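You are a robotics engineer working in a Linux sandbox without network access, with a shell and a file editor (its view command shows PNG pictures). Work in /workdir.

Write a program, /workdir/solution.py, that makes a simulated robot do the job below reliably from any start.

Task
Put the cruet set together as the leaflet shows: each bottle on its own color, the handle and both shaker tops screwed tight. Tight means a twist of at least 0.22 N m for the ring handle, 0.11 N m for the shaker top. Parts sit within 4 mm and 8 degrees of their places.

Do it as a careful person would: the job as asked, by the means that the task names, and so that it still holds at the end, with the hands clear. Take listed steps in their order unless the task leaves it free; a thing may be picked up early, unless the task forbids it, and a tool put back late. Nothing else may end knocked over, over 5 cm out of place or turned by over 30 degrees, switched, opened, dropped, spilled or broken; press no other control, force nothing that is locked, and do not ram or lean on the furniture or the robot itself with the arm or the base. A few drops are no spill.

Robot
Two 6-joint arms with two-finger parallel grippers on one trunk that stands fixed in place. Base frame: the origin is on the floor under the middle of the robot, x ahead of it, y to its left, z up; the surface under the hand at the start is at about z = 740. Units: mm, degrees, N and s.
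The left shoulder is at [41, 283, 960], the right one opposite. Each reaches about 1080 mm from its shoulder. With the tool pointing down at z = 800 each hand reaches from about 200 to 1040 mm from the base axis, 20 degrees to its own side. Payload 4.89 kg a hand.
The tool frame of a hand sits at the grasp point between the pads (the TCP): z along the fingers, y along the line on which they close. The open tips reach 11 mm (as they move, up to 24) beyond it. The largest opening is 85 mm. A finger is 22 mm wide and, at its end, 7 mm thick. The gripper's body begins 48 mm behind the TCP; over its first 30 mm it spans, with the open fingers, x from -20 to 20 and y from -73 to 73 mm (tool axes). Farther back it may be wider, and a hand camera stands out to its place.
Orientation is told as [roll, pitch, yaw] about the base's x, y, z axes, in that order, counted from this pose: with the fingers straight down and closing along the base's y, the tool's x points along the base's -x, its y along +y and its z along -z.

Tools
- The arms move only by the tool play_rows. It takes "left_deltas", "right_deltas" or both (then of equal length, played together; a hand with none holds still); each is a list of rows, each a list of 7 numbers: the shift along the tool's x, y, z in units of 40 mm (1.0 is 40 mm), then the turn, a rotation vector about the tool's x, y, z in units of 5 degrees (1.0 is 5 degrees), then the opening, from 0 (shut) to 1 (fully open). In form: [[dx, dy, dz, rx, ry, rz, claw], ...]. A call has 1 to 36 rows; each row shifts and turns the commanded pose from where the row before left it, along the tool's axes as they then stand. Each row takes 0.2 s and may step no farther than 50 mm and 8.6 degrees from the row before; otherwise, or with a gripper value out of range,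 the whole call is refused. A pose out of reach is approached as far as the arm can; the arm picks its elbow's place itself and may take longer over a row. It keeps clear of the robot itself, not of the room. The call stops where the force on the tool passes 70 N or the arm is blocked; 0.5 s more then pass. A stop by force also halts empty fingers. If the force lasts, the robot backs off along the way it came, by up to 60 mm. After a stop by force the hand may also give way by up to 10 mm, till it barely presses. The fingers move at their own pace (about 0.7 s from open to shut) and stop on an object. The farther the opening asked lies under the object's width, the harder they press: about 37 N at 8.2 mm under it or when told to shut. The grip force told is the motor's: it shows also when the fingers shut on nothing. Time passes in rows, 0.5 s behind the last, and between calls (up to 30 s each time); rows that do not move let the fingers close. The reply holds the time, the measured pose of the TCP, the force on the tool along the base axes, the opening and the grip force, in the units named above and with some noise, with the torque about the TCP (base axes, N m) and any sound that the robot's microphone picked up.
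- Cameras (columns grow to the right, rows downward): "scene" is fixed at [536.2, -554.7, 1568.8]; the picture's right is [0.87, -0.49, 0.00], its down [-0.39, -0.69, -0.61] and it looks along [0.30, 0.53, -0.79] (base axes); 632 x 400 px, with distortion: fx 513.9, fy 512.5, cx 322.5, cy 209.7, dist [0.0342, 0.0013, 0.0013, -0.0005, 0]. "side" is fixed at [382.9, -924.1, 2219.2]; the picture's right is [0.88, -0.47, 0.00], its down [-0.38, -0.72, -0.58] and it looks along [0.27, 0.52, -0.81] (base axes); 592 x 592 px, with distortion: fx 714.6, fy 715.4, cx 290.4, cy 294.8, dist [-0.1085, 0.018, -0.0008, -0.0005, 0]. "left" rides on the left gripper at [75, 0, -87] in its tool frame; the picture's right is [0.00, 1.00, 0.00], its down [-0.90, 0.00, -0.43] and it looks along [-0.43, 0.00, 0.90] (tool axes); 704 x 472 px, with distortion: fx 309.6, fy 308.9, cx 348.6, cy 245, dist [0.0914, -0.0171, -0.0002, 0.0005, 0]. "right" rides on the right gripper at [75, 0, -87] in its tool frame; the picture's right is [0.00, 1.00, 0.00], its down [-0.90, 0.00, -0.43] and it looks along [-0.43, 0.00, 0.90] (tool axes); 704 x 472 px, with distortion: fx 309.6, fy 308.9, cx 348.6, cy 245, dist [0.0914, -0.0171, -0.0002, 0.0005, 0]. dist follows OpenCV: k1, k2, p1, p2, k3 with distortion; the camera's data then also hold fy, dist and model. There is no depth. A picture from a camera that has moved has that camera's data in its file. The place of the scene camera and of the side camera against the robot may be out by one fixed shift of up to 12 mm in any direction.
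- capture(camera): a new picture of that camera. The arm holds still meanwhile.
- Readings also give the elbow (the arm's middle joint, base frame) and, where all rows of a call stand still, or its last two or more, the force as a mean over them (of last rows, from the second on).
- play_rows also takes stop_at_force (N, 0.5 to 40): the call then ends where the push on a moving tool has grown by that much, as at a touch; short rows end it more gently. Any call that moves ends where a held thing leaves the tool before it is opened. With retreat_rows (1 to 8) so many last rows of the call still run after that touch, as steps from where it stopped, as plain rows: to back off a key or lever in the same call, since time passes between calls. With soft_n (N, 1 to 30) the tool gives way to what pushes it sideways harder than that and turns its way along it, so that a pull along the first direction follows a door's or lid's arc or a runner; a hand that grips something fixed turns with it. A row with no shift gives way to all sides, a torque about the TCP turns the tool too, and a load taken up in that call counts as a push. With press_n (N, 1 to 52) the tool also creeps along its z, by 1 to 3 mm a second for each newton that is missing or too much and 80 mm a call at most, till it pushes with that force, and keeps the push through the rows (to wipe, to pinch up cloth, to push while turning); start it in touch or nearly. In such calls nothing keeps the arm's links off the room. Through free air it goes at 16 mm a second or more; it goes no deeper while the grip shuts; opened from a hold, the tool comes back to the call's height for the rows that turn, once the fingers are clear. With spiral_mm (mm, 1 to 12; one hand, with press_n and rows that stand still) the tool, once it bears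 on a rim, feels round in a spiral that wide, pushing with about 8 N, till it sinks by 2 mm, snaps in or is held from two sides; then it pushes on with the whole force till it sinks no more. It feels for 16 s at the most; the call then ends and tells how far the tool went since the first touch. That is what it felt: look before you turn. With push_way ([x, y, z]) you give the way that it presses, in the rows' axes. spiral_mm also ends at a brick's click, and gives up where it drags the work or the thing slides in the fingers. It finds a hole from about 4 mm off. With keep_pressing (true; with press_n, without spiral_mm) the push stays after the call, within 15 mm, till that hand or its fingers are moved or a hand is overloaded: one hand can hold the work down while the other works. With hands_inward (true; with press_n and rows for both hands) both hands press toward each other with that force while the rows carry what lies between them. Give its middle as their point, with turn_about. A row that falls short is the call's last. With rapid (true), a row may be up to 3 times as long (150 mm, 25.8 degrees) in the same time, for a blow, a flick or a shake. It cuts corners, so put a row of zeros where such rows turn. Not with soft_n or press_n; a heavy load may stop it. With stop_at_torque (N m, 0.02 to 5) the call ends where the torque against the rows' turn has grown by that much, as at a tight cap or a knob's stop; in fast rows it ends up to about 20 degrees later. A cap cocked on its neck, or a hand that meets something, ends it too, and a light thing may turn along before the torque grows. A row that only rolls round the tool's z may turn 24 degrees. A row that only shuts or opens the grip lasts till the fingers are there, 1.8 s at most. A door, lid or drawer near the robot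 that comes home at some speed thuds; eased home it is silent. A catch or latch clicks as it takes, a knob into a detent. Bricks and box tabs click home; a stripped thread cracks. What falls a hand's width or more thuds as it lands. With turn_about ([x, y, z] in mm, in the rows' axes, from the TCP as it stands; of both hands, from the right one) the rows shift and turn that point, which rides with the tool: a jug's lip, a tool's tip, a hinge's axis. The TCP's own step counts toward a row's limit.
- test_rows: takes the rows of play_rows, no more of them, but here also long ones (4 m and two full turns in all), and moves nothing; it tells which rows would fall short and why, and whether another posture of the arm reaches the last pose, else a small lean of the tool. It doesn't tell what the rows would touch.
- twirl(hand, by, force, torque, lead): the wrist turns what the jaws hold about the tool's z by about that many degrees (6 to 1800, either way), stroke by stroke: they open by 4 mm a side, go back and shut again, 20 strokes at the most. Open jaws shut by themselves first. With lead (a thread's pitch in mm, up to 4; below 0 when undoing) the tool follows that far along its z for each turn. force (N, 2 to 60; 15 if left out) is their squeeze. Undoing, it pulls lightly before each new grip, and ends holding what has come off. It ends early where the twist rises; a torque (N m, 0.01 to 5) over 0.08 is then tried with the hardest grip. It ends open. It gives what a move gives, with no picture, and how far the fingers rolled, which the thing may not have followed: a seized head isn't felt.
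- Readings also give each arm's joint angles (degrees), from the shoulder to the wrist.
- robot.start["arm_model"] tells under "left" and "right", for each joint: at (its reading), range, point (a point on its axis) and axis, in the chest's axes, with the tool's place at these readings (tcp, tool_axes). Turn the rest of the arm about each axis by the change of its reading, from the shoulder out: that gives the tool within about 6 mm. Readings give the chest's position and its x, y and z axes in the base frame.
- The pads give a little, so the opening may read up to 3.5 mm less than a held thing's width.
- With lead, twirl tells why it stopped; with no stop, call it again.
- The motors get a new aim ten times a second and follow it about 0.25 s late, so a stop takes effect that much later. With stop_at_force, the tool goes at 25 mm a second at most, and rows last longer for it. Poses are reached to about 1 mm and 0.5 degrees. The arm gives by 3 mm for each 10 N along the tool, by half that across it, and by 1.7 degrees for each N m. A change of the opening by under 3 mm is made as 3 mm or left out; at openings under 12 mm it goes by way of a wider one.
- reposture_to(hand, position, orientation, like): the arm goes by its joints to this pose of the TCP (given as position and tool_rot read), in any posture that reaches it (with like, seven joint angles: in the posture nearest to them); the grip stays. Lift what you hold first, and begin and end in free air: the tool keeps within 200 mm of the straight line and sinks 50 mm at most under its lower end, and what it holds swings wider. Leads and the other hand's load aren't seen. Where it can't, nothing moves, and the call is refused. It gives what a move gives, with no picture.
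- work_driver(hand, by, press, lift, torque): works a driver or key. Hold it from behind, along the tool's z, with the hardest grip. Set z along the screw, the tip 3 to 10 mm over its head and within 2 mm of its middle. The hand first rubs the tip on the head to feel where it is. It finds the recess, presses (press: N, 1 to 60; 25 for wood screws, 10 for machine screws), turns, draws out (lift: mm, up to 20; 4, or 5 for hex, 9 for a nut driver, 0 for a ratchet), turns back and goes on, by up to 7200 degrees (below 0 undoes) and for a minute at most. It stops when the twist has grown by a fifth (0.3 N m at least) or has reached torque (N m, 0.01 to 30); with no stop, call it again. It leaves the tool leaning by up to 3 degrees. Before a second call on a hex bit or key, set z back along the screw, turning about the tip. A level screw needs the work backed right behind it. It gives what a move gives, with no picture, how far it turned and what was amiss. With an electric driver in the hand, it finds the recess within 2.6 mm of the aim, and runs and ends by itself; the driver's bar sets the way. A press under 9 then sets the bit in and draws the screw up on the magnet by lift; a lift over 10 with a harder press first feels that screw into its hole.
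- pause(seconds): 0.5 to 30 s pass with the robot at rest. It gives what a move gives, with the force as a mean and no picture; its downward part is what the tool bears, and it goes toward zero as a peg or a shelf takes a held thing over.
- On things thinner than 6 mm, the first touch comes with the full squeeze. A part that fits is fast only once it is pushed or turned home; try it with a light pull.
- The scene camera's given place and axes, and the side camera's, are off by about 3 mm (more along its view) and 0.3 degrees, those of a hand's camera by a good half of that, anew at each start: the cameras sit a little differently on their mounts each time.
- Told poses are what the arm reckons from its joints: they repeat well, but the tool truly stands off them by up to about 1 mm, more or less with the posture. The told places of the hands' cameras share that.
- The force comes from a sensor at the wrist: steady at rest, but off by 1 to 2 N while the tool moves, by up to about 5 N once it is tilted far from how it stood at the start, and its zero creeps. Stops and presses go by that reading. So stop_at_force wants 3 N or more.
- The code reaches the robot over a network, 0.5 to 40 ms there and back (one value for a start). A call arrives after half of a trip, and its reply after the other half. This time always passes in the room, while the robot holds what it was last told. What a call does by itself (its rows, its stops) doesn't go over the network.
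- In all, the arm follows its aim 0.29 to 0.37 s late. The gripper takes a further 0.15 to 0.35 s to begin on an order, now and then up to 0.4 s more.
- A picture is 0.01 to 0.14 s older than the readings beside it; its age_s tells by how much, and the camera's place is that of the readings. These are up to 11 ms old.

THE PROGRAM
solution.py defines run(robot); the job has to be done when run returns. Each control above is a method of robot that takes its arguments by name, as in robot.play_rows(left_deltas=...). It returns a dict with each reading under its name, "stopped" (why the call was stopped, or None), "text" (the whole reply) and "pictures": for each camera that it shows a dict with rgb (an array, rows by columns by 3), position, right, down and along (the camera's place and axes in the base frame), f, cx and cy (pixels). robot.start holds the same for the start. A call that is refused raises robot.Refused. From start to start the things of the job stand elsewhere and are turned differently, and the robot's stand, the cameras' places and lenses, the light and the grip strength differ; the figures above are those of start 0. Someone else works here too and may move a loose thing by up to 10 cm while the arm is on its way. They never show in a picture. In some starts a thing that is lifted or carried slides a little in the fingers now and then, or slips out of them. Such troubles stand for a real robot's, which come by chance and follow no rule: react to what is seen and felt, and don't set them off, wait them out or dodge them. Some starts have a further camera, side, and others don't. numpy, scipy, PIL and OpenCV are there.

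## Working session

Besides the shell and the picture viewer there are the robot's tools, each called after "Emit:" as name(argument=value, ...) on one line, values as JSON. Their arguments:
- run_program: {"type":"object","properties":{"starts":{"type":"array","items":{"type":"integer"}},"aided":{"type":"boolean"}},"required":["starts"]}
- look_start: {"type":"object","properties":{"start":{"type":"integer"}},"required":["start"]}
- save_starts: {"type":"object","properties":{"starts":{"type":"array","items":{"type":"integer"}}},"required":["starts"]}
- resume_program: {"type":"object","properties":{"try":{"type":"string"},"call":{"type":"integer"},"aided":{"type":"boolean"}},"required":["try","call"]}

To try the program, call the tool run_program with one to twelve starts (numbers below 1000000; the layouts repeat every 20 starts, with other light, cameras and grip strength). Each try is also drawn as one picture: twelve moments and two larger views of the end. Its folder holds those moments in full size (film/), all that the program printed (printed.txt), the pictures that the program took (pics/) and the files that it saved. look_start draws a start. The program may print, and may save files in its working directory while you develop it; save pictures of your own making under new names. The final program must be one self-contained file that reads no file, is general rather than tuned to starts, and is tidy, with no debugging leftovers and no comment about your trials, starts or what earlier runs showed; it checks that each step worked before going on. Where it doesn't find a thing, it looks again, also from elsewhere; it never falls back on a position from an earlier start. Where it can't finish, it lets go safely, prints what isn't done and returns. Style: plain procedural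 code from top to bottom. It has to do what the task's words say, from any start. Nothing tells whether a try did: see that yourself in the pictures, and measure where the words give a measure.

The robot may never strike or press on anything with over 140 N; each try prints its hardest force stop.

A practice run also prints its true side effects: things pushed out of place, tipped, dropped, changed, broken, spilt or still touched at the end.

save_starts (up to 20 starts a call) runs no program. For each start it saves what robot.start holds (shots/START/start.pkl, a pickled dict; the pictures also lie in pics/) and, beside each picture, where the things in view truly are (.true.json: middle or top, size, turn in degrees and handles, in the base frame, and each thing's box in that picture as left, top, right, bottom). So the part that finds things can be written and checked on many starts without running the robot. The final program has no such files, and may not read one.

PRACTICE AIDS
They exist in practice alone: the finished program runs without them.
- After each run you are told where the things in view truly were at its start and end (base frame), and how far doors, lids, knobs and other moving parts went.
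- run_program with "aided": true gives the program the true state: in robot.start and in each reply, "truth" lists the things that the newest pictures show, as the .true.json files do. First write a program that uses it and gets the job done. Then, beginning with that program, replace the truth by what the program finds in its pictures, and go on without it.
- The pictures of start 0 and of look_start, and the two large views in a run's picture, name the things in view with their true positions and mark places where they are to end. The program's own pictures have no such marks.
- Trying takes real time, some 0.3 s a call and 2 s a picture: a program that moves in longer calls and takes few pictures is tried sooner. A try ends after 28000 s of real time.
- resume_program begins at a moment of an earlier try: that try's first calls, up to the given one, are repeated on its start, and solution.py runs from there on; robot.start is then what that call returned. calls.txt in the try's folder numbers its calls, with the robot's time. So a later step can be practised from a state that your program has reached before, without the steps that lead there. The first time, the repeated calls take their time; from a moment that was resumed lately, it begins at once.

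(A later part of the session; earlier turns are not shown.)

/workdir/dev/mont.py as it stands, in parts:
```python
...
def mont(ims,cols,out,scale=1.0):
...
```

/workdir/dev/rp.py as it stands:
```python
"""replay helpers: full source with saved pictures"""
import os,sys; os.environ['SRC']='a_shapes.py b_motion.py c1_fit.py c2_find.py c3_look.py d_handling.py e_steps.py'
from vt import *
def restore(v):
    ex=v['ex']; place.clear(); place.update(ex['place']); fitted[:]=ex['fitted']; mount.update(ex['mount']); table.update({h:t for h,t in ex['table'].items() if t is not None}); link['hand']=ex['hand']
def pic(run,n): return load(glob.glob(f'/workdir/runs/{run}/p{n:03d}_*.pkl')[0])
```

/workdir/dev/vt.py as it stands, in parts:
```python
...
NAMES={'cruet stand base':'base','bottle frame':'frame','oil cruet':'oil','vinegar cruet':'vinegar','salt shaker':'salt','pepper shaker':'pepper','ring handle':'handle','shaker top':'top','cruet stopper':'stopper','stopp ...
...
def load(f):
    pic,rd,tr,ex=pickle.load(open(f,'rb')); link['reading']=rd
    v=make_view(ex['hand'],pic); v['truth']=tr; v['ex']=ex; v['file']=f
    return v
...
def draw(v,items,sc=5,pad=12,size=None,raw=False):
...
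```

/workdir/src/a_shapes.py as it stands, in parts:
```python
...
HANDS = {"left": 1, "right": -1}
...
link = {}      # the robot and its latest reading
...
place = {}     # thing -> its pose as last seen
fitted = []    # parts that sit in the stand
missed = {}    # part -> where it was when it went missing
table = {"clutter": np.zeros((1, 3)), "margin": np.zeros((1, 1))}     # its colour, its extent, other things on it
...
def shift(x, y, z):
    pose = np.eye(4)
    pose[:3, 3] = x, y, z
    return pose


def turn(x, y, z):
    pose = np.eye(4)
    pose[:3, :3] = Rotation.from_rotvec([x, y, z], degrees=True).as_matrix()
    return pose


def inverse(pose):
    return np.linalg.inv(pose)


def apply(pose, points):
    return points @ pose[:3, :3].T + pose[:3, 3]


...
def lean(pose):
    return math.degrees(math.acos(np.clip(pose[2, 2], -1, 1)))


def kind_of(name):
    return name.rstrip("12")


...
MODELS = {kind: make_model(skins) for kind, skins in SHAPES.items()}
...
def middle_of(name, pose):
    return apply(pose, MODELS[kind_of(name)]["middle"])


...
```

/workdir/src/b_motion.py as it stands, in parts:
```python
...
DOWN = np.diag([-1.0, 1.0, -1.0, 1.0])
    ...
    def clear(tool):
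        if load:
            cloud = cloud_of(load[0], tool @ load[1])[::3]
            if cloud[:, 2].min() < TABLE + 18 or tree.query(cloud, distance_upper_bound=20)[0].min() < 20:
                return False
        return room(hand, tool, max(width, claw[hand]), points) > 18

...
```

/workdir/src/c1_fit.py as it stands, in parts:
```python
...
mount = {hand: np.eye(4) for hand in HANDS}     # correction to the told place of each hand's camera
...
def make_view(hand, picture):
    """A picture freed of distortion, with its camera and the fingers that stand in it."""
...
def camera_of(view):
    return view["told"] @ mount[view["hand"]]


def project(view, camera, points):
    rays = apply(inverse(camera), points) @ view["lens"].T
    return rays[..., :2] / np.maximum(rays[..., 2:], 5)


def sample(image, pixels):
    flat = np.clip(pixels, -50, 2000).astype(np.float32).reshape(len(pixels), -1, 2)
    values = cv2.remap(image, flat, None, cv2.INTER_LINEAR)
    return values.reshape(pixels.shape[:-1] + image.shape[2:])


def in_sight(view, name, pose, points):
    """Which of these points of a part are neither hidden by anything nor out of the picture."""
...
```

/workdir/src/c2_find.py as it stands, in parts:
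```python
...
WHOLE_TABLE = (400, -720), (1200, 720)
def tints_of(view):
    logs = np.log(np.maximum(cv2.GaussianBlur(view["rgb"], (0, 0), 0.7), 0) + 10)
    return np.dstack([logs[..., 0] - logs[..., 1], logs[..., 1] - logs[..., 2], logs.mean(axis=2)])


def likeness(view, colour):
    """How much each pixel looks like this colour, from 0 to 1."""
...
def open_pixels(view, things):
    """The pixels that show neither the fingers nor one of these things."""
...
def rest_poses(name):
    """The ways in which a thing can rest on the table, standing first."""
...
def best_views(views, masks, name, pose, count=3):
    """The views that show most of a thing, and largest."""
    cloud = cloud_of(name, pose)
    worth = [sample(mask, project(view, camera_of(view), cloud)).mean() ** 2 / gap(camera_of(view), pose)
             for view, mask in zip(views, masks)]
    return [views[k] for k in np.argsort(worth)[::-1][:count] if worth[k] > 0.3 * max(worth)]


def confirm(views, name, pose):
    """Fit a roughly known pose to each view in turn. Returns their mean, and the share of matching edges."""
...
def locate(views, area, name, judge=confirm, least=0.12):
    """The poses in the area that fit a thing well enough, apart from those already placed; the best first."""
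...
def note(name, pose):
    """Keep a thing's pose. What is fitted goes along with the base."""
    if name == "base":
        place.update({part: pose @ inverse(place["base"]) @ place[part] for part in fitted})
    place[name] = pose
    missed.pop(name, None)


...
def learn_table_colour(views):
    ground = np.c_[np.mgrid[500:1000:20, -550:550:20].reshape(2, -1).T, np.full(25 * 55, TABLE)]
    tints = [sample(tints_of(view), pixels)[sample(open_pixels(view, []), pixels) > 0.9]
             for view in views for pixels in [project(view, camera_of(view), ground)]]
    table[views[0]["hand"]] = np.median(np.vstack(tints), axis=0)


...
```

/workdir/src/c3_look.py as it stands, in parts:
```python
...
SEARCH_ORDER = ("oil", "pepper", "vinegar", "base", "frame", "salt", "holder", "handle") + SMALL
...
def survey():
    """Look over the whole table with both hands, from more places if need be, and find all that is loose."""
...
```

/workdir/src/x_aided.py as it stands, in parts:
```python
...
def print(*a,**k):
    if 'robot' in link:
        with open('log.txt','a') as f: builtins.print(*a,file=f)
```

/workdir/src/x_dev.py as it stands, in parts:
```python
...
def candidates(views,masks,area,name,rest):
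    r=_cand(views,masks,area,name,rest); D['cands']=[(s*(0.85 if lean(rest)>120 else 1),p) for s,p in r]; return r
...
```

View /workdir/m1.png

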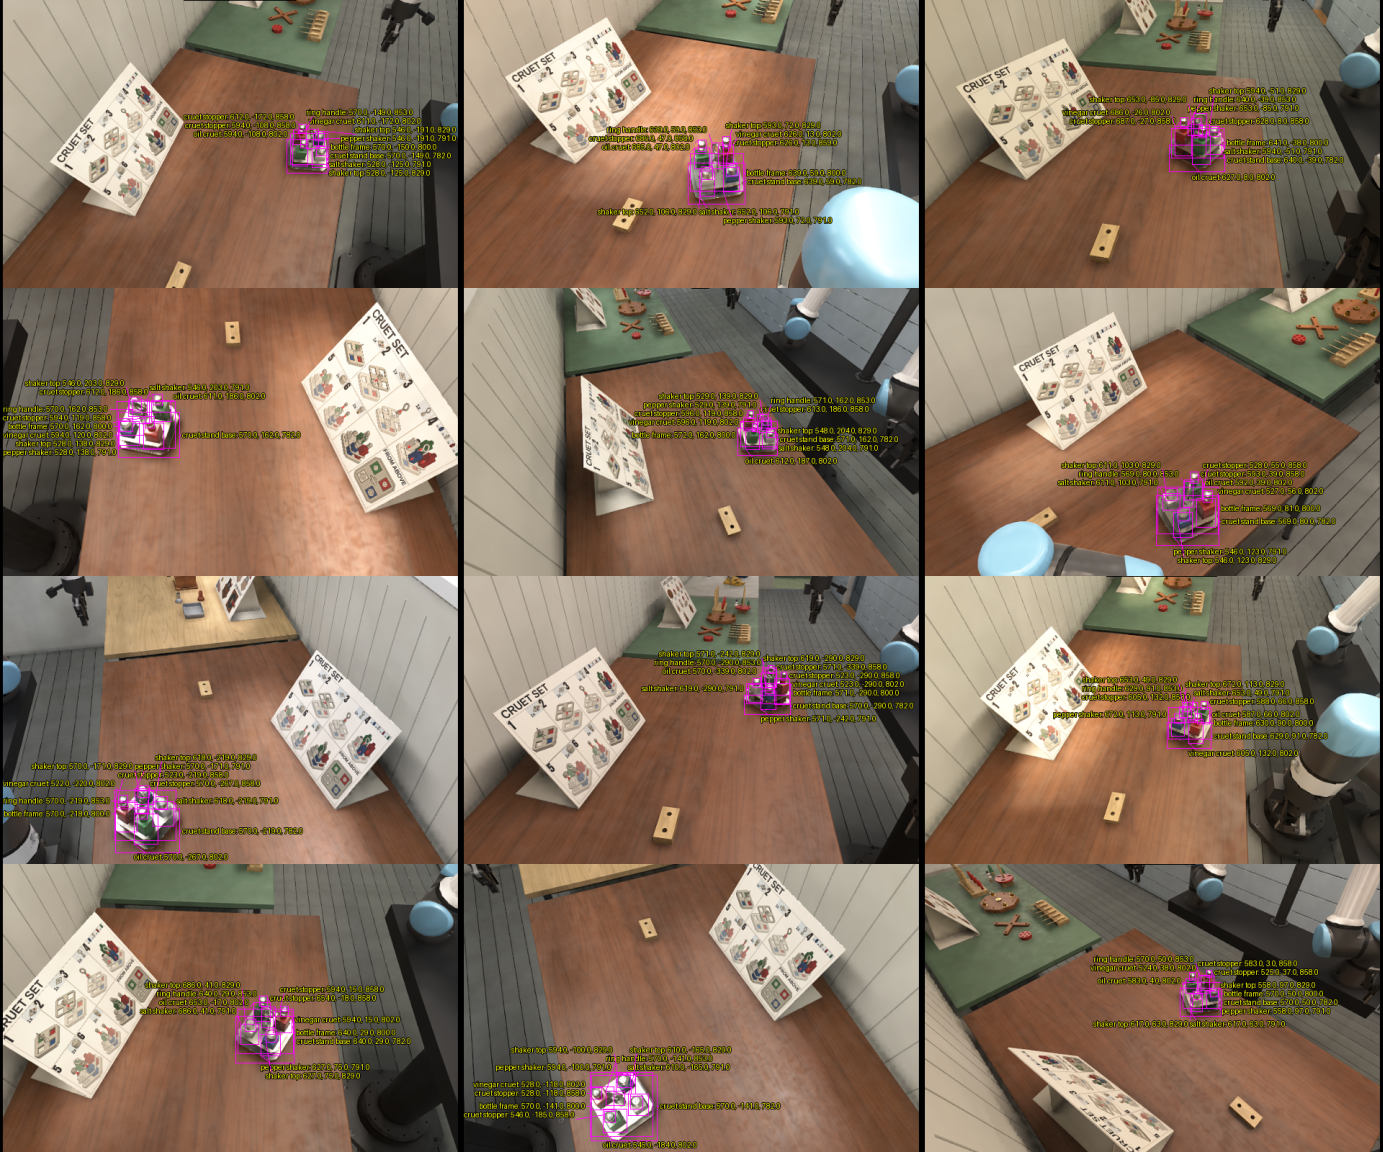

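Emit:
run_program(starts=[136,137,138,139,140,141,142,143])

```text
start 136: the program ran to its end; ended at 1049 s after 664 calls; force stops 0; side effects: none; picture: runs/039_start136/film.png
truly, at the start (base frame, mm): cruet stand base middle [658.0, 22.0, 782.0], turned -78.0 degrees; bottle frame middle [785.0, 210.0, 750.0], turned -107.0 degrees; oil cruet middle [876.0, 80.0, 790.0], turned 113.0 degrees; cruet stopper middle [972.0, 87.0, 760.0], turned 123.0 degrees; vinegar cruet middle [959.0, -10.0, 790.0], turned -2.0 degrees; cruet stopper middle [934.0, 275.0, 760.0], turned -130.0 degrees; salt shaker middle [788.0, 35.0, 779.0], turned -48.0 degrees; pepper shaker middle [972.0, -413.0, 779.0], turned 54.0 degrees; ring handle middle [905.0, -108.0, 749.0], turned 163.0 degrees; shaker top middle [893.0, -215.0, 751.0], turned -59.0 degrees; shaker top middle [640.0, -146.0, 751.0], turned -65.0 degrees; stopper holder middle [820.0, 350.0, 751.0], turned -90.0 degrees
truly, at the end (base frame, mm): cruet stand base middle [591.0, 2.0, 782.0], turned -120.0 degrees; bottle frame middle [591.0, 1.0, 800.0], turned -120.0 degrees; oil cruet middle [637.0, 13.0, 802.0], turned 151.0 degrees; cruet stopper middle [637.0, 13.0, 858.0], turned 150.0 degrees; vinegar cruet middle [603.0, -44.0, 802.0], turned 60.0 degrees; cruet stopper middle [604.0, -45.0, 858.0], turned 164.0 degrees; salt shaker middle [578.0, 48.0, 791.0], turned 58.0 degrees; pepper shaker middle [545.0, -11.0, 791.0], turned 147.0 degrees; ring handle middle [591.0, 2.0, 853.0], turned 150.0 degrees; shaker top middle [578.0, 48.0, 829.0], turned 27.0 degrees; shaker top middle [545.0, -11.0, 829.0], turned -52.0 degrees
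The cruet set is together.

start 137: the program ran to its end; ended at 957 s after 585 calls; force stops 0; side effects: none; picture: runs/039_start137/film.png
truly, at the start (base frame, mm): cruet stand base middle [833.0, 105.0, 782.0], turned -90.0 degrees; bottle frame middle [719.0, 291.0, 750.0], turned 68.0 degrees; oil cruet middle [724.0, -228.0, 790.0], turned -31.0 degrees; cruet stopper middle [918.0, 416.0, 760.0], turned 166.0 degrees; vinegar cruet middle [670.0, 77.0, 790.0], turned -34.0 degrees; cruet stopper middle [795.0, 541.0, 760.0], turned 158.0 degrees; salt shaker middle [806.0, -51.0, 779.0], turned -103.0 degrees; pepper shaker middle [936.0, -43.0, 779.0], turned -126.0 degrees; ring handle middle [895.0, 307.0, 749.0], turned 142.0 degrees; shaker top middle [823.0, -204.0, 751.0], turned 54.0 degrees; shaker top middle [664.0, -34.0, 751.0], turned -156.0 degrees; stopper holder middle [820.0, 450.0, 751.0], turned -90.0 degrees
truly, at the end (base frame, mm): cruet stand base middle [570.0, -161.0, 782.0], turned -135.0 degrees; bottle frame middle [570.0, -161.0, 800.0], turned 45.0 degrees; oil cruet middle [618.0, -162.0, 802.0], turned 45.0 degrees; cruet stopper middle [618.0, -163.0, 858.0], turned 151.0 degrees; vinegar cruet middle [569.0, -210.0, 802.0], turned -45.0 degrees; cruet stopper middle [569.0, -210.0, 858.0], turned 68.0 degrees; salt shaker middle [570.0, -113.0, 791.0], turned -49.0 degrees; pepper shaker middle [522.0, -160.0, 791.0], turned -136.0 degrees; ring handle middle [570.0, -161.0, 853.0], turned 135.0 degrees; shaker top middle [570.0, -113.0, 829.0], turned 125.0 degrees; shaker top middle [522.0, -160.0, 829.0], turned -156.0 degrees
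The cruet set is together.

start 138: the program ran to its end; ended at 1073 s after 635 calls; force stops 0; side effects: none; picture: runs/039_start138/film.png
truly, at the start (base frame, mm): cruet stand base middle [828.0, 216.0, 782.0], turned 20.0 degrees; bottle frame middle [614.0, 340.0, 750.0], turned 15.0 degrees; oil cruet middle [943.0, 71.0, 790.0], turned 33.0 degrees; cruet stopper middle [959.0, 288.0, 760.0], turned 27.0 degrees; vinegar cruet middle [725.0, -119.0, 790.0], turned -31.0 degrees; cruet stopper middle [673.0, 78.0, 760.0], turned 73.0 degrees; salt shaker middle [829.0, -194.0, 779.0], turned 153.0 degrees; pepper shaker middle [979.0, -101.0, 779.0], turned -13.0 degrees; ring handle middle [937.0, 407.0, 749.0], turned -80.0 degrees; shaker top middle [806.0, -113.0, 751.0], turned 57.0 degrees; shaker top middle [759.0, 29.0, 751.0], turned 65.0 degrees; stopper holder middle [820.0, 450.0, 751.0], turned -90.0 degrees
truly, at the end (base frame, mm): cruet stand base middle [570.0, -30.0, 782.0], turned -33.0 degrees; bottle frame middle [570.0, -30.0, 800.0], turned -33.0 degrees; oil cruet middle [559.0, 17.0, 802.0], turned 58.0 degrees; cruet stopper middle [617.0, -20.0, 858.0], turned -9.0 degrees; vinegar cruet middle [617.0, -20.0, 802.0], turned -32.0 degrees; cruet stopper middle [560.0, 17.0, 858.0], turned 98.0 degrees; salt shaker middle [523.0, -41.0, 791.0], turned -123.0 degrees; pepper shaker middle [580.0, -77.0, 791.0], turned 54.0 degrees; ring handle middle [570.0, -30.0, 853.0], turned -35.0 degrees; shaker top middle [580.0, -77.0, 829.0], turned 125.0 degrees; shaker top middle [523.0, -41.0, 829.0], turned 93.0 degrees
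The cruet set is together.

start 139: the program ran to its end; ended at 976 s after 593 calls; force stops 0; side effects: none; picture: runs/039_start139/film.png
truly, at the start (base frame, mm): cruet stand base middle [876.0, 57.0, 782.0], turned -82.0 degrees; bottle frame middle [623.0, 216.0, 750.0], turned 2.0 degrees; oil cruet middle [749.0, -201.0, 790.0], turned 12.0 degrees; cruet stopper middle [878.0, 395.0, 760.0], turned -164.0 degrees; vinegar cruet middle [684.0, 5.0, 790.0], turned -62.0 degrees; cruet stopper middle [949.0, 474.0, 760.0], turned 111.0 degrees; salt shaker middle [700.0, -265.0, 779.0], turned -18.0 degrees; pepper shaker middle [808.0, -311.0, 779.0], turned 131.0 degrees; ring handle middle [900.0, 207.0, 749.0], turned -156.0 degrees; shaker top middle [989.0, -371.0, 751.0], turned -96.0 degrees; shaker top middle [895.0, -130.0, 751.0], turned 167.0 degrees; stopper holder middle [820.0, 350.0, 751.0], turned -90.0 degrees
truly, at the end (base frame, mm): cruet stand base middle [571.0, -141.0, 782.0], turned -136.0 degrees; bottle frame middle [571.0, -141.0, 800.0], turned -46.0 degrees; oil cruet middle [619.0, -141.0, 802.0], turned 44.0 degrees; cruet stopper middle [570.0, -190.0, 858.0], turned 117.0 degrees; vinegar cruet middle [570.0, -190.0, 802.0], turned -46.0 degrees; cruet stopper middle [619.0, -142.0, 858.0], turned 89.0 degrees; salt shaker middle [572.0, -92.0, 791.0], turned -49.0 degrees; pepper shaker middle [523.0, -140.0, 791.0], turned 131.0 degrees; ring handle middle [571.0, -141.0, 853.0], turned -43.0 degrees; shaker top middle [572.0, -92.0, 829.0], turned -25.0 degrees; shaker top middle [523.0, -140.0, 829.0], turned 165.0 degrees
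The cruet set is together.

start 140: the program ran to its end; ended at 1079 s after 656 calls; force stops 0; side effects: none; picture: runs/039_start140/film.png
truly, at the start (base frame, mm): cruet stand base middle [868.0, 26.0, 782.0], turned 155.0 degrees; bottle frame middle [779.0, 239.0, 750.0], turned -106.0 degrees; oil cruet middle [801.0, -121.0, 790.0], turned -145.0 degrees; cruet stopper middle [863.0, 486.0, 760.0], turned 53.0 degrees; vinegar cruet middle [927.0, -230.0, 790.0], turned 51.0 degrees; cruet stopper middle [693.0, 439.0, 760.0], turned 51.0 degrees; salt shaker middle [689.0, -225.0, 779.0], turned 149.0 degrees; pepper shaker middle [803.0, -344.0, 779.0], turned 147.0 degrees; ring handle middle [1026.0, -2.0, 749.0], turned 107.0 degrees; shaker top middle [874.0, -124.0, 751.0], turned 136.0 degrees; shaker top middle [733.0, 38.0, 751.0], turned 60.0 degrees; stopper holder middle [870.0, 400.0, 751.0], turned -90.0 degrees
truly, at the end (base frame, mm): cruet stand base middle [602.0, -41.0, 782.0], turned 149.0 degrees; bottle frame middle [601.0, -42.0, 800.0], turned -122.0 degrees; oil cruet middle [612.0, -89.0, 802.0], turned 149.0 degrees; cruet stopper middle [612.0, -89.0, 858.0], turned -43.0 degrees; vinegar cruet middle [555.0, -53.0, 802.0], turned 59.0 degrees; cruet stopper middle [555.0, -53.0, 858.0], turned 11.0 degrees; salt shaker middle [648.0, -30.0, 791.0], turned 145.0 degrees; pepper shaker middle [590.0, 5.0, 791.0], turned 145.0 degrees; ring handle middle [602.0, -41.0, 853.0], turned -154.0 degrees; shaker top middle [590.0, 5.0, 829.0], turned -154.0 degrees; shaker top middle [648.0, -30.0, 829.0], turned 35.0 degrees
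The cruet set is together.

start 141: the program ran to its end; ended at 973 s after 594 calls; force stops 0; side effects: none; picture: runs/039_start141/film.png
truly, at the start (base frame, mm): cruet stand base middle [834.0, -131.0, 782.0], turned -87.0 degrees; bottle frame middle [778.0, 58.0, 750.0], turned 0.0 degrees; oil cruet middle [949.0, -74.0, 790.0], turned -117.0 degrees; cruet stopper middle [592.0, 171.0, 760.0], turned 122.0 degrees; vinegar cruet middle [770.0, -304.0, 790.0], turned 31.0 degrees; cruet stopper middle [882.0, 120.0, 760.0], turned -32.0 degrees; salt shaker middle [686.0, -246.0, 779.0], turned 144.0 degrees; pepper shaker middle [664.0, -63.0, 779.0], turned 18.0 degrees; ring handle middle [651.0, 255.0, 749.0], turned 25.0 degrees; shaker top middle [897.0, -581.0, 751.0], turned -113.0 degrees; shaker top middle [908.0, -263.0, 751.0], turned 126.0 degrees
truly, at the end (base frame, mm): cruet stand base middle [572.0, 39.0, 782.0], turned -60.0 degrees; bottle frame middle [572.0, 39.0, 800.0], turned 30.0 degrees; oil cruet middle [585.0, 86.0, 802.0], turned 121.0 degrees; cruet stopper middle [585.0, 86.0, 858.0], turned 109.0 degrees; vinegar cruet middle [618.0, 25.0, 802.0], turned 30.0 degrees; cruet stopper middle [619.0, 25.0, 858.0], turned -45.0 degrees; salt shaker middle [526.0, 51.0, 791.0], turned -153.0 degrees; pepper shaker middle [559.0, -8.0, 791.0], turned 118.0 degrees; ring handle middle [572.0, 39.0, 853.0], turned 149.0 degrees; shaker top middle [559.0, -8.0, 829.0], turned -42.0 degrees; shaker top middle [526.0, 51.0, 829.0], turned 122.0 degrees
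The cruet set is together.

start 142: the program ran to its end; ended at 558 s after 274 calls; force stops 0; side effects: none; picture: runs/039_start142/film.png
truly, at the start (base frame, mm): cruet stand base middle [663.0, 71.0, 782.0], turned -17.0 degrees; bottle frame middle [828.0, 269.0, 750.0], turned -5.0 degrees; oil cruet middle [832.0, -242.0, 790.0], turned 111.0 degrees; cruet stopper middle [929.0, 532.0, 760.0], turned 4.0 degrees; vinegar cruet middle [631.0, -192.0, 790.0], turned 108.0 degrees; cruet stopper middle [856.0, 100.0, 760.0], turned -140.0 degrees; salt shaker middle [938.0, 201.0, 779.0], turned -176.0 degrees; pepper shaker middle [873.0, -55.0, 779.0], turned -116.0 degrees; ring handle middle [612.0, 460.0, 749.0], turned 2.0 degrees; shaker top middle [884.0, 21.0, 751.0], turned -9.0 degrees; shaker top middle [955.0, -165.0, 751.0], turned 156.0 degrees
truly, at the end (base frame, mm): cruet stand base middle [663.0, 71.0, 782.0], turned -17.0 degrees; bottle frame middle [663.0, 70.0, 800.0], turned -17.0 degrees; oil cruet middle [832.0, -242.0, 790.0], turned 111.0 degrees; cruet stopper middle [929.0, 532.0, 760.0], turned 4.0 degrees; vinegar cruet middle [631.0, -192.0, 790.0], turned 108.0 degrees; cruet stopper middle [856.0, 100.0, 760.0], turned -140.0 degrees; salt shaker middle [938.0, 201.0, 779.0], turned -176.0 degrees; pepper shaker middle [873.0, -55.0, 779.0], turned -116.0 degrees; ring handle middle [663.0, 71.0, 853.0], turned -32.0 degrees; shaker top middle [884.0, 21.0, 751.0], turned -9.0 degrees; shaker top middle [955.0, -165.0, 751.0], turned 156.0 degrees
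Not done: the pepper shaker on blue
Not done: the salt shaker on white
Not done: the vinegar cruet on red
Not done: the oil cruet on green
Not done: the salt shaker's top screwed tight
Not done: the pepper shaker's top screwed tight
Not done: the stopper in the oil cruet
Not done: the stopper in the vinegar cruet

start 143: the program ran to its end; ended at 1050 s after 649 calls; force stops 0; side effects: none; picture: runs/039_start143/film.png
truly, at the start (base frame, mm): cruet stand base middle [773.0, 67.0, 782.0], turned 29.0 degrees; bottle frame middle [648.0, 327.0, 750.0], turned 13.0 degrees; oil cruet middle [950.0, 311.0, 790.0], turned -178.0 degrees; cruet stopper middle [961.0, 361.0, 760.0], turned -149.0 degrees; vinegar cruet middle [934.0, -273.0, 790.0], turned 109.0 degrees; cruet stopper middle [934.0, 237.0, 760.0], turned 107.0 degrees; salt shaker middle [949.0, 36.0, 779.0], turned -101.0 degrees; pepper shaker middle [947.0, 116.0, 779.0], turned 165.0 degrees; ring handle middle [951.0, 565.0, 749.0], turned 157.0 degrees; shaker top middle [851.0, -91.0, 751.0], turned -153.0 degrees; shaker top middle [621.0, -119.0, 751.0], turned -111.0 degrees; stopper holder middle [820.0, 500.0, 751.0], turned -90.0 degrees
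truly, at the end (base frame, mm): cruet stand base middle [693.0, 20.0, 782.0], turned 75.0 degrees; bottle frame middle [693.0, 20.0, 800.0], turned -15.0 degrees; oil cruet middle [650.0, -5.0, 802.0], turned -106.0 degrees; cruet stopper middle [651.0, -5.0, 858.0], turned -152.0 degrees; vinegar cruet middle [670.0, 61.0, 802.0], turned -105.0 degrees; cruet stopper middle [670.0, 61.0, 858.0], turned 67.0 degrees; salt shaker middle [717.0, -22.0, 791.0], turned -19.0 degrees; pepper shaker middle [734.0, 44.0, 791.0], turned 71.0 degrees; ring handle middle [693.0, 20.0, 853.0], turned 151.0 degrees; shaker top middle [734.0, 44.0, 829.0], turned -142.0 degrees; shaker top middle [717.0, -22.0, 829.0], turned -146.0 degrees
The cruet set is together.
```

```bash
cd /workdir; ls runs/039_start142/pics | tr '\n' ' '; echo; grep capture runs/039_start142/calls.txt | awk '{printf "%s:%s ", $1, $2}'; cat runs/039_start142/pics/$(ls runs/039_start142/pics | grep json | tail -1) | head -c 900
```

```text
000_left.json 000_left.png 000_right.json 000_right.png 000_scene.json 000_scene.png 000_side.json 000_side.png 005_left.json 005_left.png 008_left.json 008_left.png 012_left.json 012_left.png 015_left.json 015_left.png 020_right.json 020_right.png 024_right.json 024_right.png 027_right.json 027_right.png 031_right.json 031_right.png 036_left.json 036_left.png 040_left.json 040_left.png 043_left.json 043_left.png 047_left.json 047_left.png 052_right.json 052_right.png 055_right.json 055_right.png 059_right.json 059_right.png 062_right.json 062_right.png 068_left.json 068_left.png 071_left.json 071_left.png 075_left.json 075_left.png 078_left.json 078_left.png 083_right.json 083_right.png 087_right.json 087_right.png 090_right.json 090_right.png 094_right.json 094_right.png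 099_left.json 099_left.png 114_left.json 114_left.png 125_left.json 125_left.png 129_left.json 129_left.png 132_left.json 132_left.png 147_left.json 147_left.png 159_left.json 159_left.png 175_left.json 175_left.png 254_left.json 254_left.png 257_left.json 257_left.png 260_left.json 260_left.png 263_left.json 263_left.png 266_left.json 266_left.png 270_right.json 270_right.png 274_right.json 274_right.png 277_right.json 277_right.png 280_right.json 280_right.png 285_left.json 285_left.png 288_left.json 288_left.png 291_left.json 291_left.png 294_left.json 294_left.png 298_right.json 298_right.png 301_right.json 301_right.png 305_right.json 305_right.png 308_right.json 308_right.png 
4:5.8 7:8.9 10:12.3 13:15.5 17:21.1 20:24.2 23:27.5 26:30.6 30:66.8 33:70.3 36:73.6 39:76.3 43:83.1 46:86.8 49:90.1 52:92.8 56:133.6 59:138.2 62:142.7 65:147.3 69:159.6 72:163.9 75:168.3 78:172.7 82:185.8 96:203.5 106:215.8 109:221.2 112:228.1 126:246.6 137:261.2 151:279.2 222:438.0 225:442.6 228:445.8 231:449.1 234:452.2 238:457.8 241:460.9 244:464.2 247:467.4 251:497.2 254:500.7 257:504.1 260:506.8 264:514.4 267:518.9 270:522.2 273:524.9 {"position": [596.8, -60.0, 1099.1], "right": [-0.0043, 1.0, 0.0008], "down": [0.8631, 0.0033, 0.5051], "along": [0.5051, 0.0028, -0.8631], "f": 309.6, "cx": 348.6, "cy": 245.0, "fy": 308.9, "dist": [0.0914, -0.0171, -0.0002, 0.0005, 0], "model": "radial", "age_s": 0.081}
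```

View /workdir/runs/039_start142/film.png

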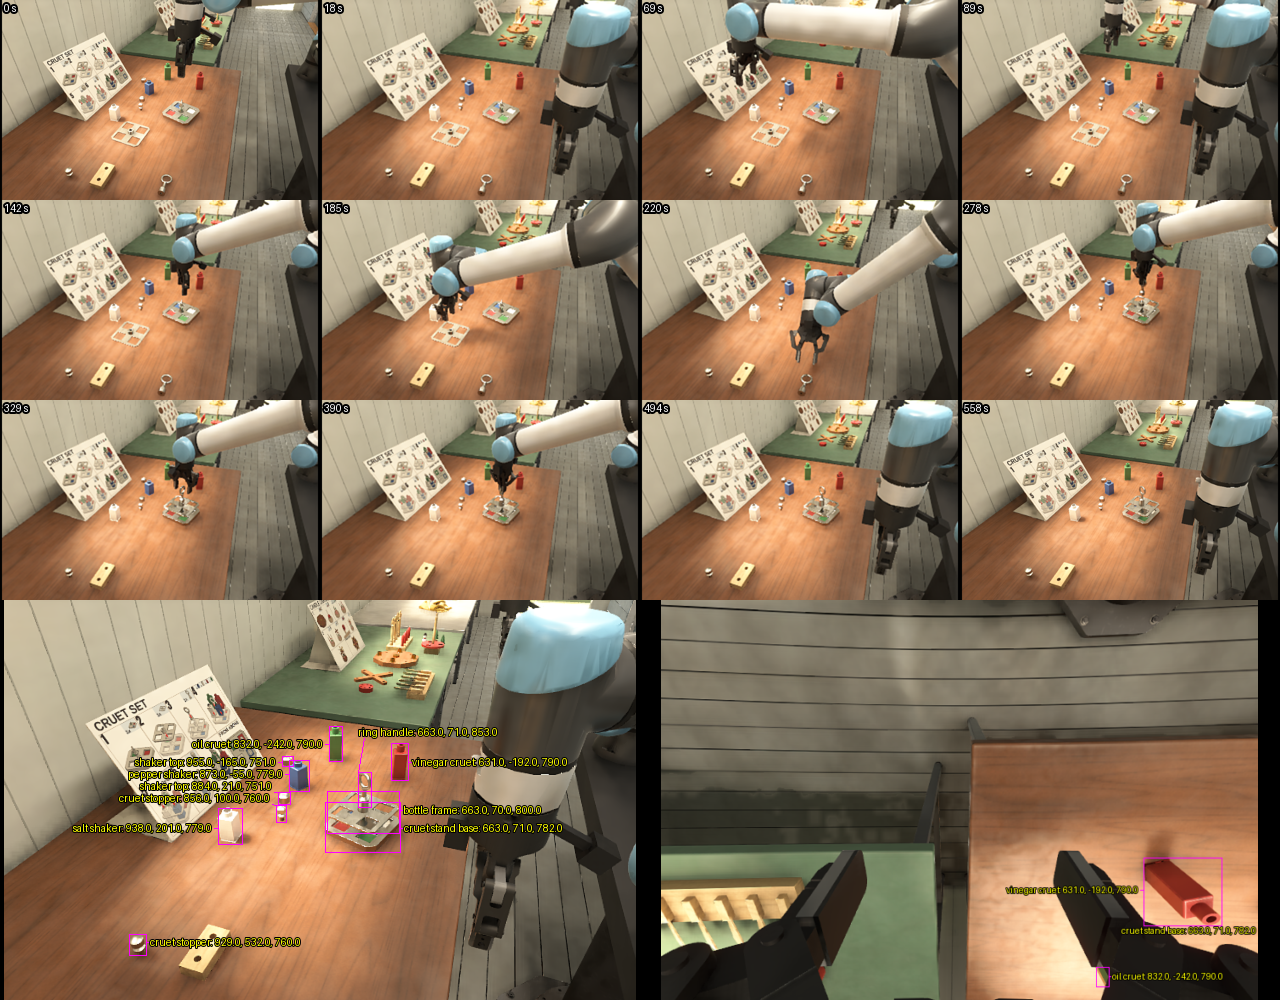

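```bash
cd /workdir/dev; export OMP_NUM_THREADS=1; cat > pv.py <<'EOF'
"""views from a clean run's pics folder"""
from rp import *
import json
CAM=shift(75,0,-87); CAM[:3,:3]=Rotation.from_matrix(np.c_[[0,1,0],[-0.9026,0,-0.4305],[-0.4305,0,0.9026]]).as_matrix()
def pview(f):
    p=json.load(open(f)); p['rgb']=cv2.imread(f[:-4]+'png')[...,::-1]; hand=f[:-5].split('_')[-1]
    C=shift(*p['position']); C[:3,:3]=Rotation.from_matrix(np.c_[p['right'],p['down'],p['along']]).as_matrix(); T=C@inverse(CAM)
    link['reading']={f'{hand}_position':T[:3,3],f'{hand}_tool_rot':Rotation.from_matrix((T@inverse(DOWN))[:3,:3]).as_euler('xyz',degrees=True),f'{hand}_gripper_width':85.}
    return make_view(hand,p)
def pfiles(run): return [f for f in sorted(glob.glob(f'/workdir/runs/{run}/pics/*.json')) if not os.path.basename(f).startswith('000') and 'true' not in f]
def fresh(run,n=8):
    place.clear(); fitted.clear(); missed.clear(); table.clear(); table.update(clutter=np.zeros((1,3)),margin=np.zeros((1,1)))
    for h in HANDS: mount[h]=np.eye(4)
    vs=[pview(f) for f in pfiles(run)[:n]]; learn_table_colour(vs[:4]); learn_table_colour(vs[4:8]); return vs
EOF
cat > e142.py <<'EOF'
from pv import *
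vs=fresh('039_start142',16); print({h:table[h] for h in HANDS})
T=shift(873,-55,740)@turn(0,0,-116)
for views in (vs[:8],vs):
    place.clear(); place['oil']=shift(832,-242,740)@turn(0,0,111)
    masks=[open_pixels(v,place) for v in views]
    for rest in rest_poses('pepper'):
        for s,p in candidates(views,masks,WHOLE_TABLE,'pepper',rest): 
            P,sh=confirm(best_views(views,masks,'pepper',p),'pepper',p); print(len(views),round(lean(rest)),round(s,2),round(sh,2),P[:3,3])
ims=[]
for v in vs:
    m=MODELS['pepper']; pts=apply(T,m['points'][m['colours']=='blue']); ok=in_sight(v,'pepper',T,pts)
    if ok.sum()<30: continue
    px=project(v,camera_of(v),pts[ok]); t=sample(tints_of(v)-table[v['hand']],px)
    print(v['hand'],ok.sum(),np.median(t,axis=0),'blue',sample(likeness(v,'blue'),px).mean().round(2),'steel',sample(likeness(v,'steel'),px).mean().round(2))
    ims.append(draw(v,[('pepper',T)],size=220,pad=25,raw=True))
mont(ims,6,'/workdir/m1.png')
EOF
python3 e142.py
```

```text
{'left': array([0.32, 0.32, 5.18], dtype=float32), 'right': array([0.25, 0.25, 5.22], dtype=float32)}
8 0 0.22 0.45 [873.08 -51.51 740.  ]
8 90 0.2 0.08 [893.53 -94.15 758.  ]
8 90 0.2 0.08 [849.44 -32.54 758.  ]
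16 0 0.21 0.35 [872.22 -52.77 740.  ]
16 90 0.18 0.13 [845.73 -36.73 758.  ]
16 90 0.18 0.16 [913.24 -74.3  758.  ]
left 258 [-0.21 -0.47 -0.54] blue 0.65 steel 0.28
left 683 [-0.16 -0.43 -0.23] blue 0.42 steel 0.31
right 309 [-0.05 -0.37 -0.65] blue 0.13 steel 0.37
right 100 [ 0.02 -0.09 -0.37] blue 0.0 steel 0.12
right 690 [-0.08 -0.26 -0.28] blue 0.09 steel 0.38
right 685 [-0.09 -0.36 -0.59] blue 0.17 steel 0.44
left 153 [-0.25 -0.49 -0.5 ] blue 0.72 steel 0.17
left 572 [-0.13 -0.32 -0.13] blue 0.22 steel 0.38
left 626 [-0.12 -0.3  -0.45] blue 0.28 steel 0.31
right 694 [-0.08 -0.34 -0.37] blue 0.31 steel 0.22
right 689 [-0.05 -0.23 -0.42] blue 0.08 steel 0.38
right 705 [-0.06 -0.29 -0.6 ] blue 0.11 steel 0.37
```

View /workdir/m1.png

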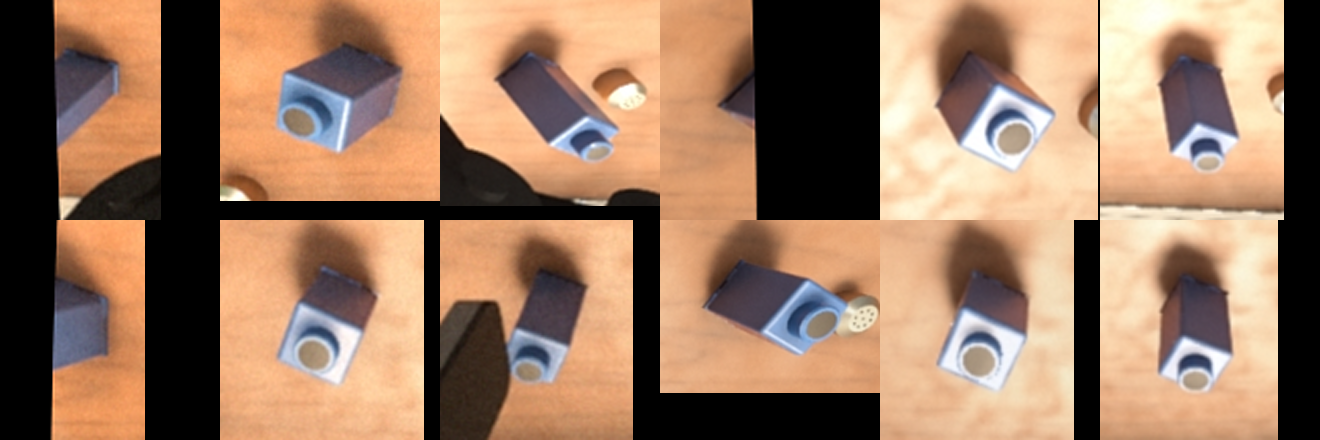

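```bash
cd /workdir/dev; export OMP_NUM_THREADS=1; ls ../runs | grep -E "^0(23|27|38|39|36|26|24)_" | tr '\n' ' '; cat > truths.py <<'EOF'
"""true start poses by layout, from the logged runs"""
from rp import *
L={}
for run in sorted(glob.glob('/workdir/runs/036_*')+glob.glob('/workdir/runs/026_*')):
    k=int(run.split('start')[1])%20
    if k in L: continue
    things=[]
    for f in sorted(glob.glob(run+'/p*survey.pkl'))[:8]:
        for t in pickle.load(open(f,'rb'))[2]:
            n=NAMES.get(t['name'])
            if n and not any(m==n and np.linalg.norm(np.subtract(c,t['centre']))<15 for m,c,y in things): things.append((n,t['centre'],t['yaw']))
    L[k]=things; print(k,len(things),end='; ')
pickle.dump(L,open('/workdir/dev/truths.pkl','wb'))
EOF
python3 truths.py
cat > sv2.py <<'EOF'
"""offline survey over saved runs: prints per part score*share of the chosen pose, flags misses and wrong picks"""
from pv import *
L=pickle.load(open('/workdir/dev/truths.pkl','rb'))
_cand=candidates; D={}
def candidates(*a):
    r=_cand(*a); D['c']=r; return r
_conf=confirm
def confirm(views,name,pose):
    P,sh=_conf(views,name,pose); s=[s for s,p in D['c'] if p is pose][0]; D['log'].append((s,sh,P,lean(pose))); return P,sh
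def true_at(lay,name,P): return any(n==kind_of(name) and np.linalg.norm(middle_of(name,P)[:2]-np.array(c)[:2])<12 for n,c,y in L[lay]) and (lean(P)<30)!=(name=='handle')
for run in sys.argv[2:]:
    lay=int(run.split('start')[1])%20; vs=fresh(run); out={}
    for name in SEARCH_ORDER:
        D['log']=[]; ps=locate(vs,WHOLE_TABLE,name,confirm,0.05)
        lg=[(float(s),float(sh),bool(true_at(lay,name,P))) for s,sh,P,l in D['log']]; out[name]=lg
        ok=[p for p in ps if true_at(lay,name,p)]
        if ok: note(name,ok[0])
    pickle.dump((out,{h:table[h] for h in HANDS}),open(f'/tmp/sv_{sys.argv[1]}_{run}.pkl','wb'))
EOF
R=$(ls ../runs | grep -E "^0(23|27|38|39)_"); A=$(echo "$R" | awk 'NR%2==0'); B=$(echo "$R" | awk 'NR%2==1'); (python3 sv2.py old $A & python3 sv2.py old $B; wait) > /tmp/sv_old.out 2>&1 &
sleep 500; ls /tmp/sv_old_*.pkl | wc -l; cat /tmp/sv_old.out
```

```text
023_start100 023_start101 023_start102 023_start103 023_start104 023_start105 023_start106 023_start107 023_start108 023_start109 023_start110 023_start111 024_start28 024_start29 024_start34 024_start35 024_start36 024_start37 024_start42 024_start52 024_start53 024_start54 024_start58 024_start59 026_start60 026_start63 026_start65 026_start68 026_start72 026_start73 026_start74 026_start75 026_start76 026_start77 026_start78 026_start79 027_start112 027_start113 027_start114 027_start115 027_start116 027_start117 027_start118 027_start119 027_start120 027_start121 027_start122 027_start123 036_start80 036_start81 036_start82 036_start83 036_start84 036_start85 036_start86 036_start87 036_start88 036_start89 036_start90 036_start91 038_start124 038_start125 038_start126 038_start127 038_start128 038_start129 038_start130 038_start131 038_start132 038_start133 038_start134 038_start135 039_start136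 039_start137 039_start138 039_start139 039_start140 039_start141 039_start142 039_start143 0 12; 3 12; 5 12; 8 12; 12 12; 13 12; 14 12; 15 12; 16 12; 17 12; 18 12; 19 12; 1 12; 2 12; 4 12; 6 12; 7 12; 9 12; 10 12; 11 12; 0
Traceback (most recent call last):
  File "/workdir/dev/sv2.py", line 14, in <module>
    D['log']=[]; ps=locate(vs,WHOLE_TABLE,name,confirm,0.05)
                    ~~~~~~^^^^^^^^^^^^^^^^^^^^^^^^^^^^^^^^^^
  File "src", line 728, in locate
  File "/workdir/dev/sv2.py", line 9, in confirm
    P,sh=_conf(views,name,pose); s=[s for s,p in D['c'] if p is pose][0]; D['log'].append((s,sh,P,lean(pose))); return P,sh
                                                 ~^^^^^
KeyError: 'c'
Traceback (most recent call last):
  File "/workdir/dev/sv2.py", line 14, in <module>
    D['log']=[]; ps=locate(vs,WHOLE_TABLE,name,confirm,0.05)
                    ~~~~~~^^^^^^^^^^^^^^^^^^^^^^^^^^^^^^^^^^
  File "src", line 728, in locate
  File "/workdir/dev/sv2.py", line 9, in confirm
    P,sh=_conf(views,name,pose); s=[s for s,p in D['c'] if p is pose][0]; D['log'].append((s,sh,P,lean(pose))); return P,sh
                                                 ~^^^^^
KeyError: 'c'ls: cannot access '/tmp/sv_old_*.pkl': No such file or directory
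```

```bash
cd /workdir/dev; export OMP_NUM_THREADS=1; sed -i 's/^_conf=confirm/import vt; vt.candidates=candidates\n_conf=confirm/' sv2.py; time python3 sv2.py old 039_start142 && R=$(ls ../runs | grep -E "^0(23|27|38|39)_") && A=$(echo "$R" | awk 'NR%2==0') && B=$(echo "$R" | awk 'NR%2==1') && { python3 sv2.py old $A & python3 sv2.py old $B; wait; }; ls /tmp/sv_old_*.pkl | wc -l
cat > svs.py <<'EOF'
import pickle,glob,sys,numpy as np
R={f.split('start')[1][:-4]:pickle.load(open(f,'rb')) for f in sorted(glob.glob(f'/tmp/sv_{sys.argv[1]}_*.pkl'))}
for name in next(iter(R.values()))[0]:
    rows=[]
    for s,(o,t) in R.items():
        tr=max([(a*b,a,b) for a,b,ok in o[name] if ok],default=(0,0,0)); fa=max([(a*b,a,b) for a,b,ok in o[name] if not ok],default=(0,0,0)); rows.append((tr,fa,s))
    rows.sort(); w=max(rows,key=lambda r:r[1][0]/(r[0][0]+1e-6))
    print(f"{name:9s} med {np.median([r[0][0] for r in rows]):.2f} low",' '.join(f"{s}:{t[1]:.2f}*{t[2]:.2f}" for t,f,s in rows[:4]),f"| worst rival {w[2]}: {w[1][1]:.2f}*{w[1][2]:.2f} vs {w[0][0]:.2f}")
print(sorted((round(float(min(t['left'][0],t['right'][0])),2),s) for s,(o,t) in R.items())[:8], max(float(t['left'][0]) for o,t in R.values()))
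EOF
python3 svs.py old
```

```text
Still running in the background as job /tmp/bash_jobs.1000/bba66058e4af (pid 11163).
real	0m31.620s
user	0m31.745s
sys	0m0.497s
```

```bash
cat /tmp/bash_jobs.1000/bba66058e4af/stdout; tail -5 /tmp/bash_jobs.1000/bba66058e4af/stderr
```

```text
44
oil       med 0.27 low 141:0.34*0.54 139:0.44*0.42 143:0.44*0.48 132:0.43*0.52 | worst rival 127: 0.38*0.19 vs 0.24
pepper    med 0.21 low 142:0.22*0.45 116:0.22*0.49 125:0.27*0.49 118:0.27*0.49 | worst rival 141: 0.46*0.17 vs 0.15
vinegar   med 0.22 low 110:0.30*0.58 132:0.36*0.48 115:0.33*0.54 108:0.32*0.56 | worst rival 117: 0.43*0.18 vs 0.18
base      med 0.39 low 125:0.52*0.33 105:0.63*0.32 118:0.61*0.34 138:0.62*0.38 | worst rival 125: 0.35*0.20 vs 0.17
frame     med 0.47 low 142:0.52*0.34 110:0.57*0.56 105:0.70*0.48 125:0.67*0.59 | worst rival 142: 0.00*0.00 vs 0.18
salt      med 0.25 low 142:0.22*0.33 125:0.32*0.44 123:0.38*0.43 105:0.41*0.44 | worst rival 142: 0.25*0.33 vs 0.07
holder    med 0.38 low 107:0.14*0.69 127:0.20*0.62 103:0.23*0.73 102:0.23*0.73 | worst rival 107: 0.00*0.00 vs 0.09
handle    med 0.20 low 114:0.00*0.00 121:0.00*0.00 142:0.49*0.25 116:0.42*0.36 | worst rival 121: 0.65*0.35 vs 0.00
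top1      med 0.39 low 125:0.44*0.59 142:0.44*0.64 105:0.46*0.66 130:0.58*0.58 | worst rival 128: 0.71*0.35 vs 0.41
top2      med 0.37 low 125:0.37*0.62 142:0.48*0.58 105:0.48*0.60 118:0.47*0.61 | worst rival 128: 0.71*0.35 vs 0.40
stopper1  med 0.34 low 142:0.64*0.31 118:0.62*0.36 110:0.64*0.40 126:0.70*0.39 | worst rival 110: 0.37*0.29 vs 0.26
stopper2  med 0.31 low 142:0.41*0.37 116:0.44*0.47 118:0.54*0.39 110:0.61*0.39 | worst rival 110: 0.37*0.29 vs 0.24
[(0.24, '125'), (0.25, '142'), (0.26, '106'), (0.26, '116'), (0.27, '101'), (0.27, '117'), (0.28, '113'), (0.28, '121')] 0.41004678606987

real	0m31.620s
user	0m31.745s
sys	0m0.497s
```

```bash
cd /workdir/dev; export OMP_NUM_THREADS=1; cat > e142b.py <<'EOF'
from pv import *
ims=[]
for run,ks in (('039_start142',(1,6)),('038_start125',(2,6)),('027_start116',(2,6))):
    vs=fresh(run)
    for k in ks:
        v=vs[k]; ims.append(np.clip(v['rgb'][...,::-1],0,255).astype(np.uint8))
        L=np.dstack([likeness(v,'blue'),likeness(v,'steel')+likeness(v,'green'),likeness(v,'red')+likeness(v,'steel')]); L[...,0]+=likeness(v,'steel'); L+=likeness(v,'wood')[...,None]*np.array([0,.5,.5])
        ims.append((255*np.clip(L,0,1)).astype(np.uint8))
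mont(ims,4,'/workdir/m1.png',0.5)
EOF
python3 e142b.py
```

```text
(no output)
```

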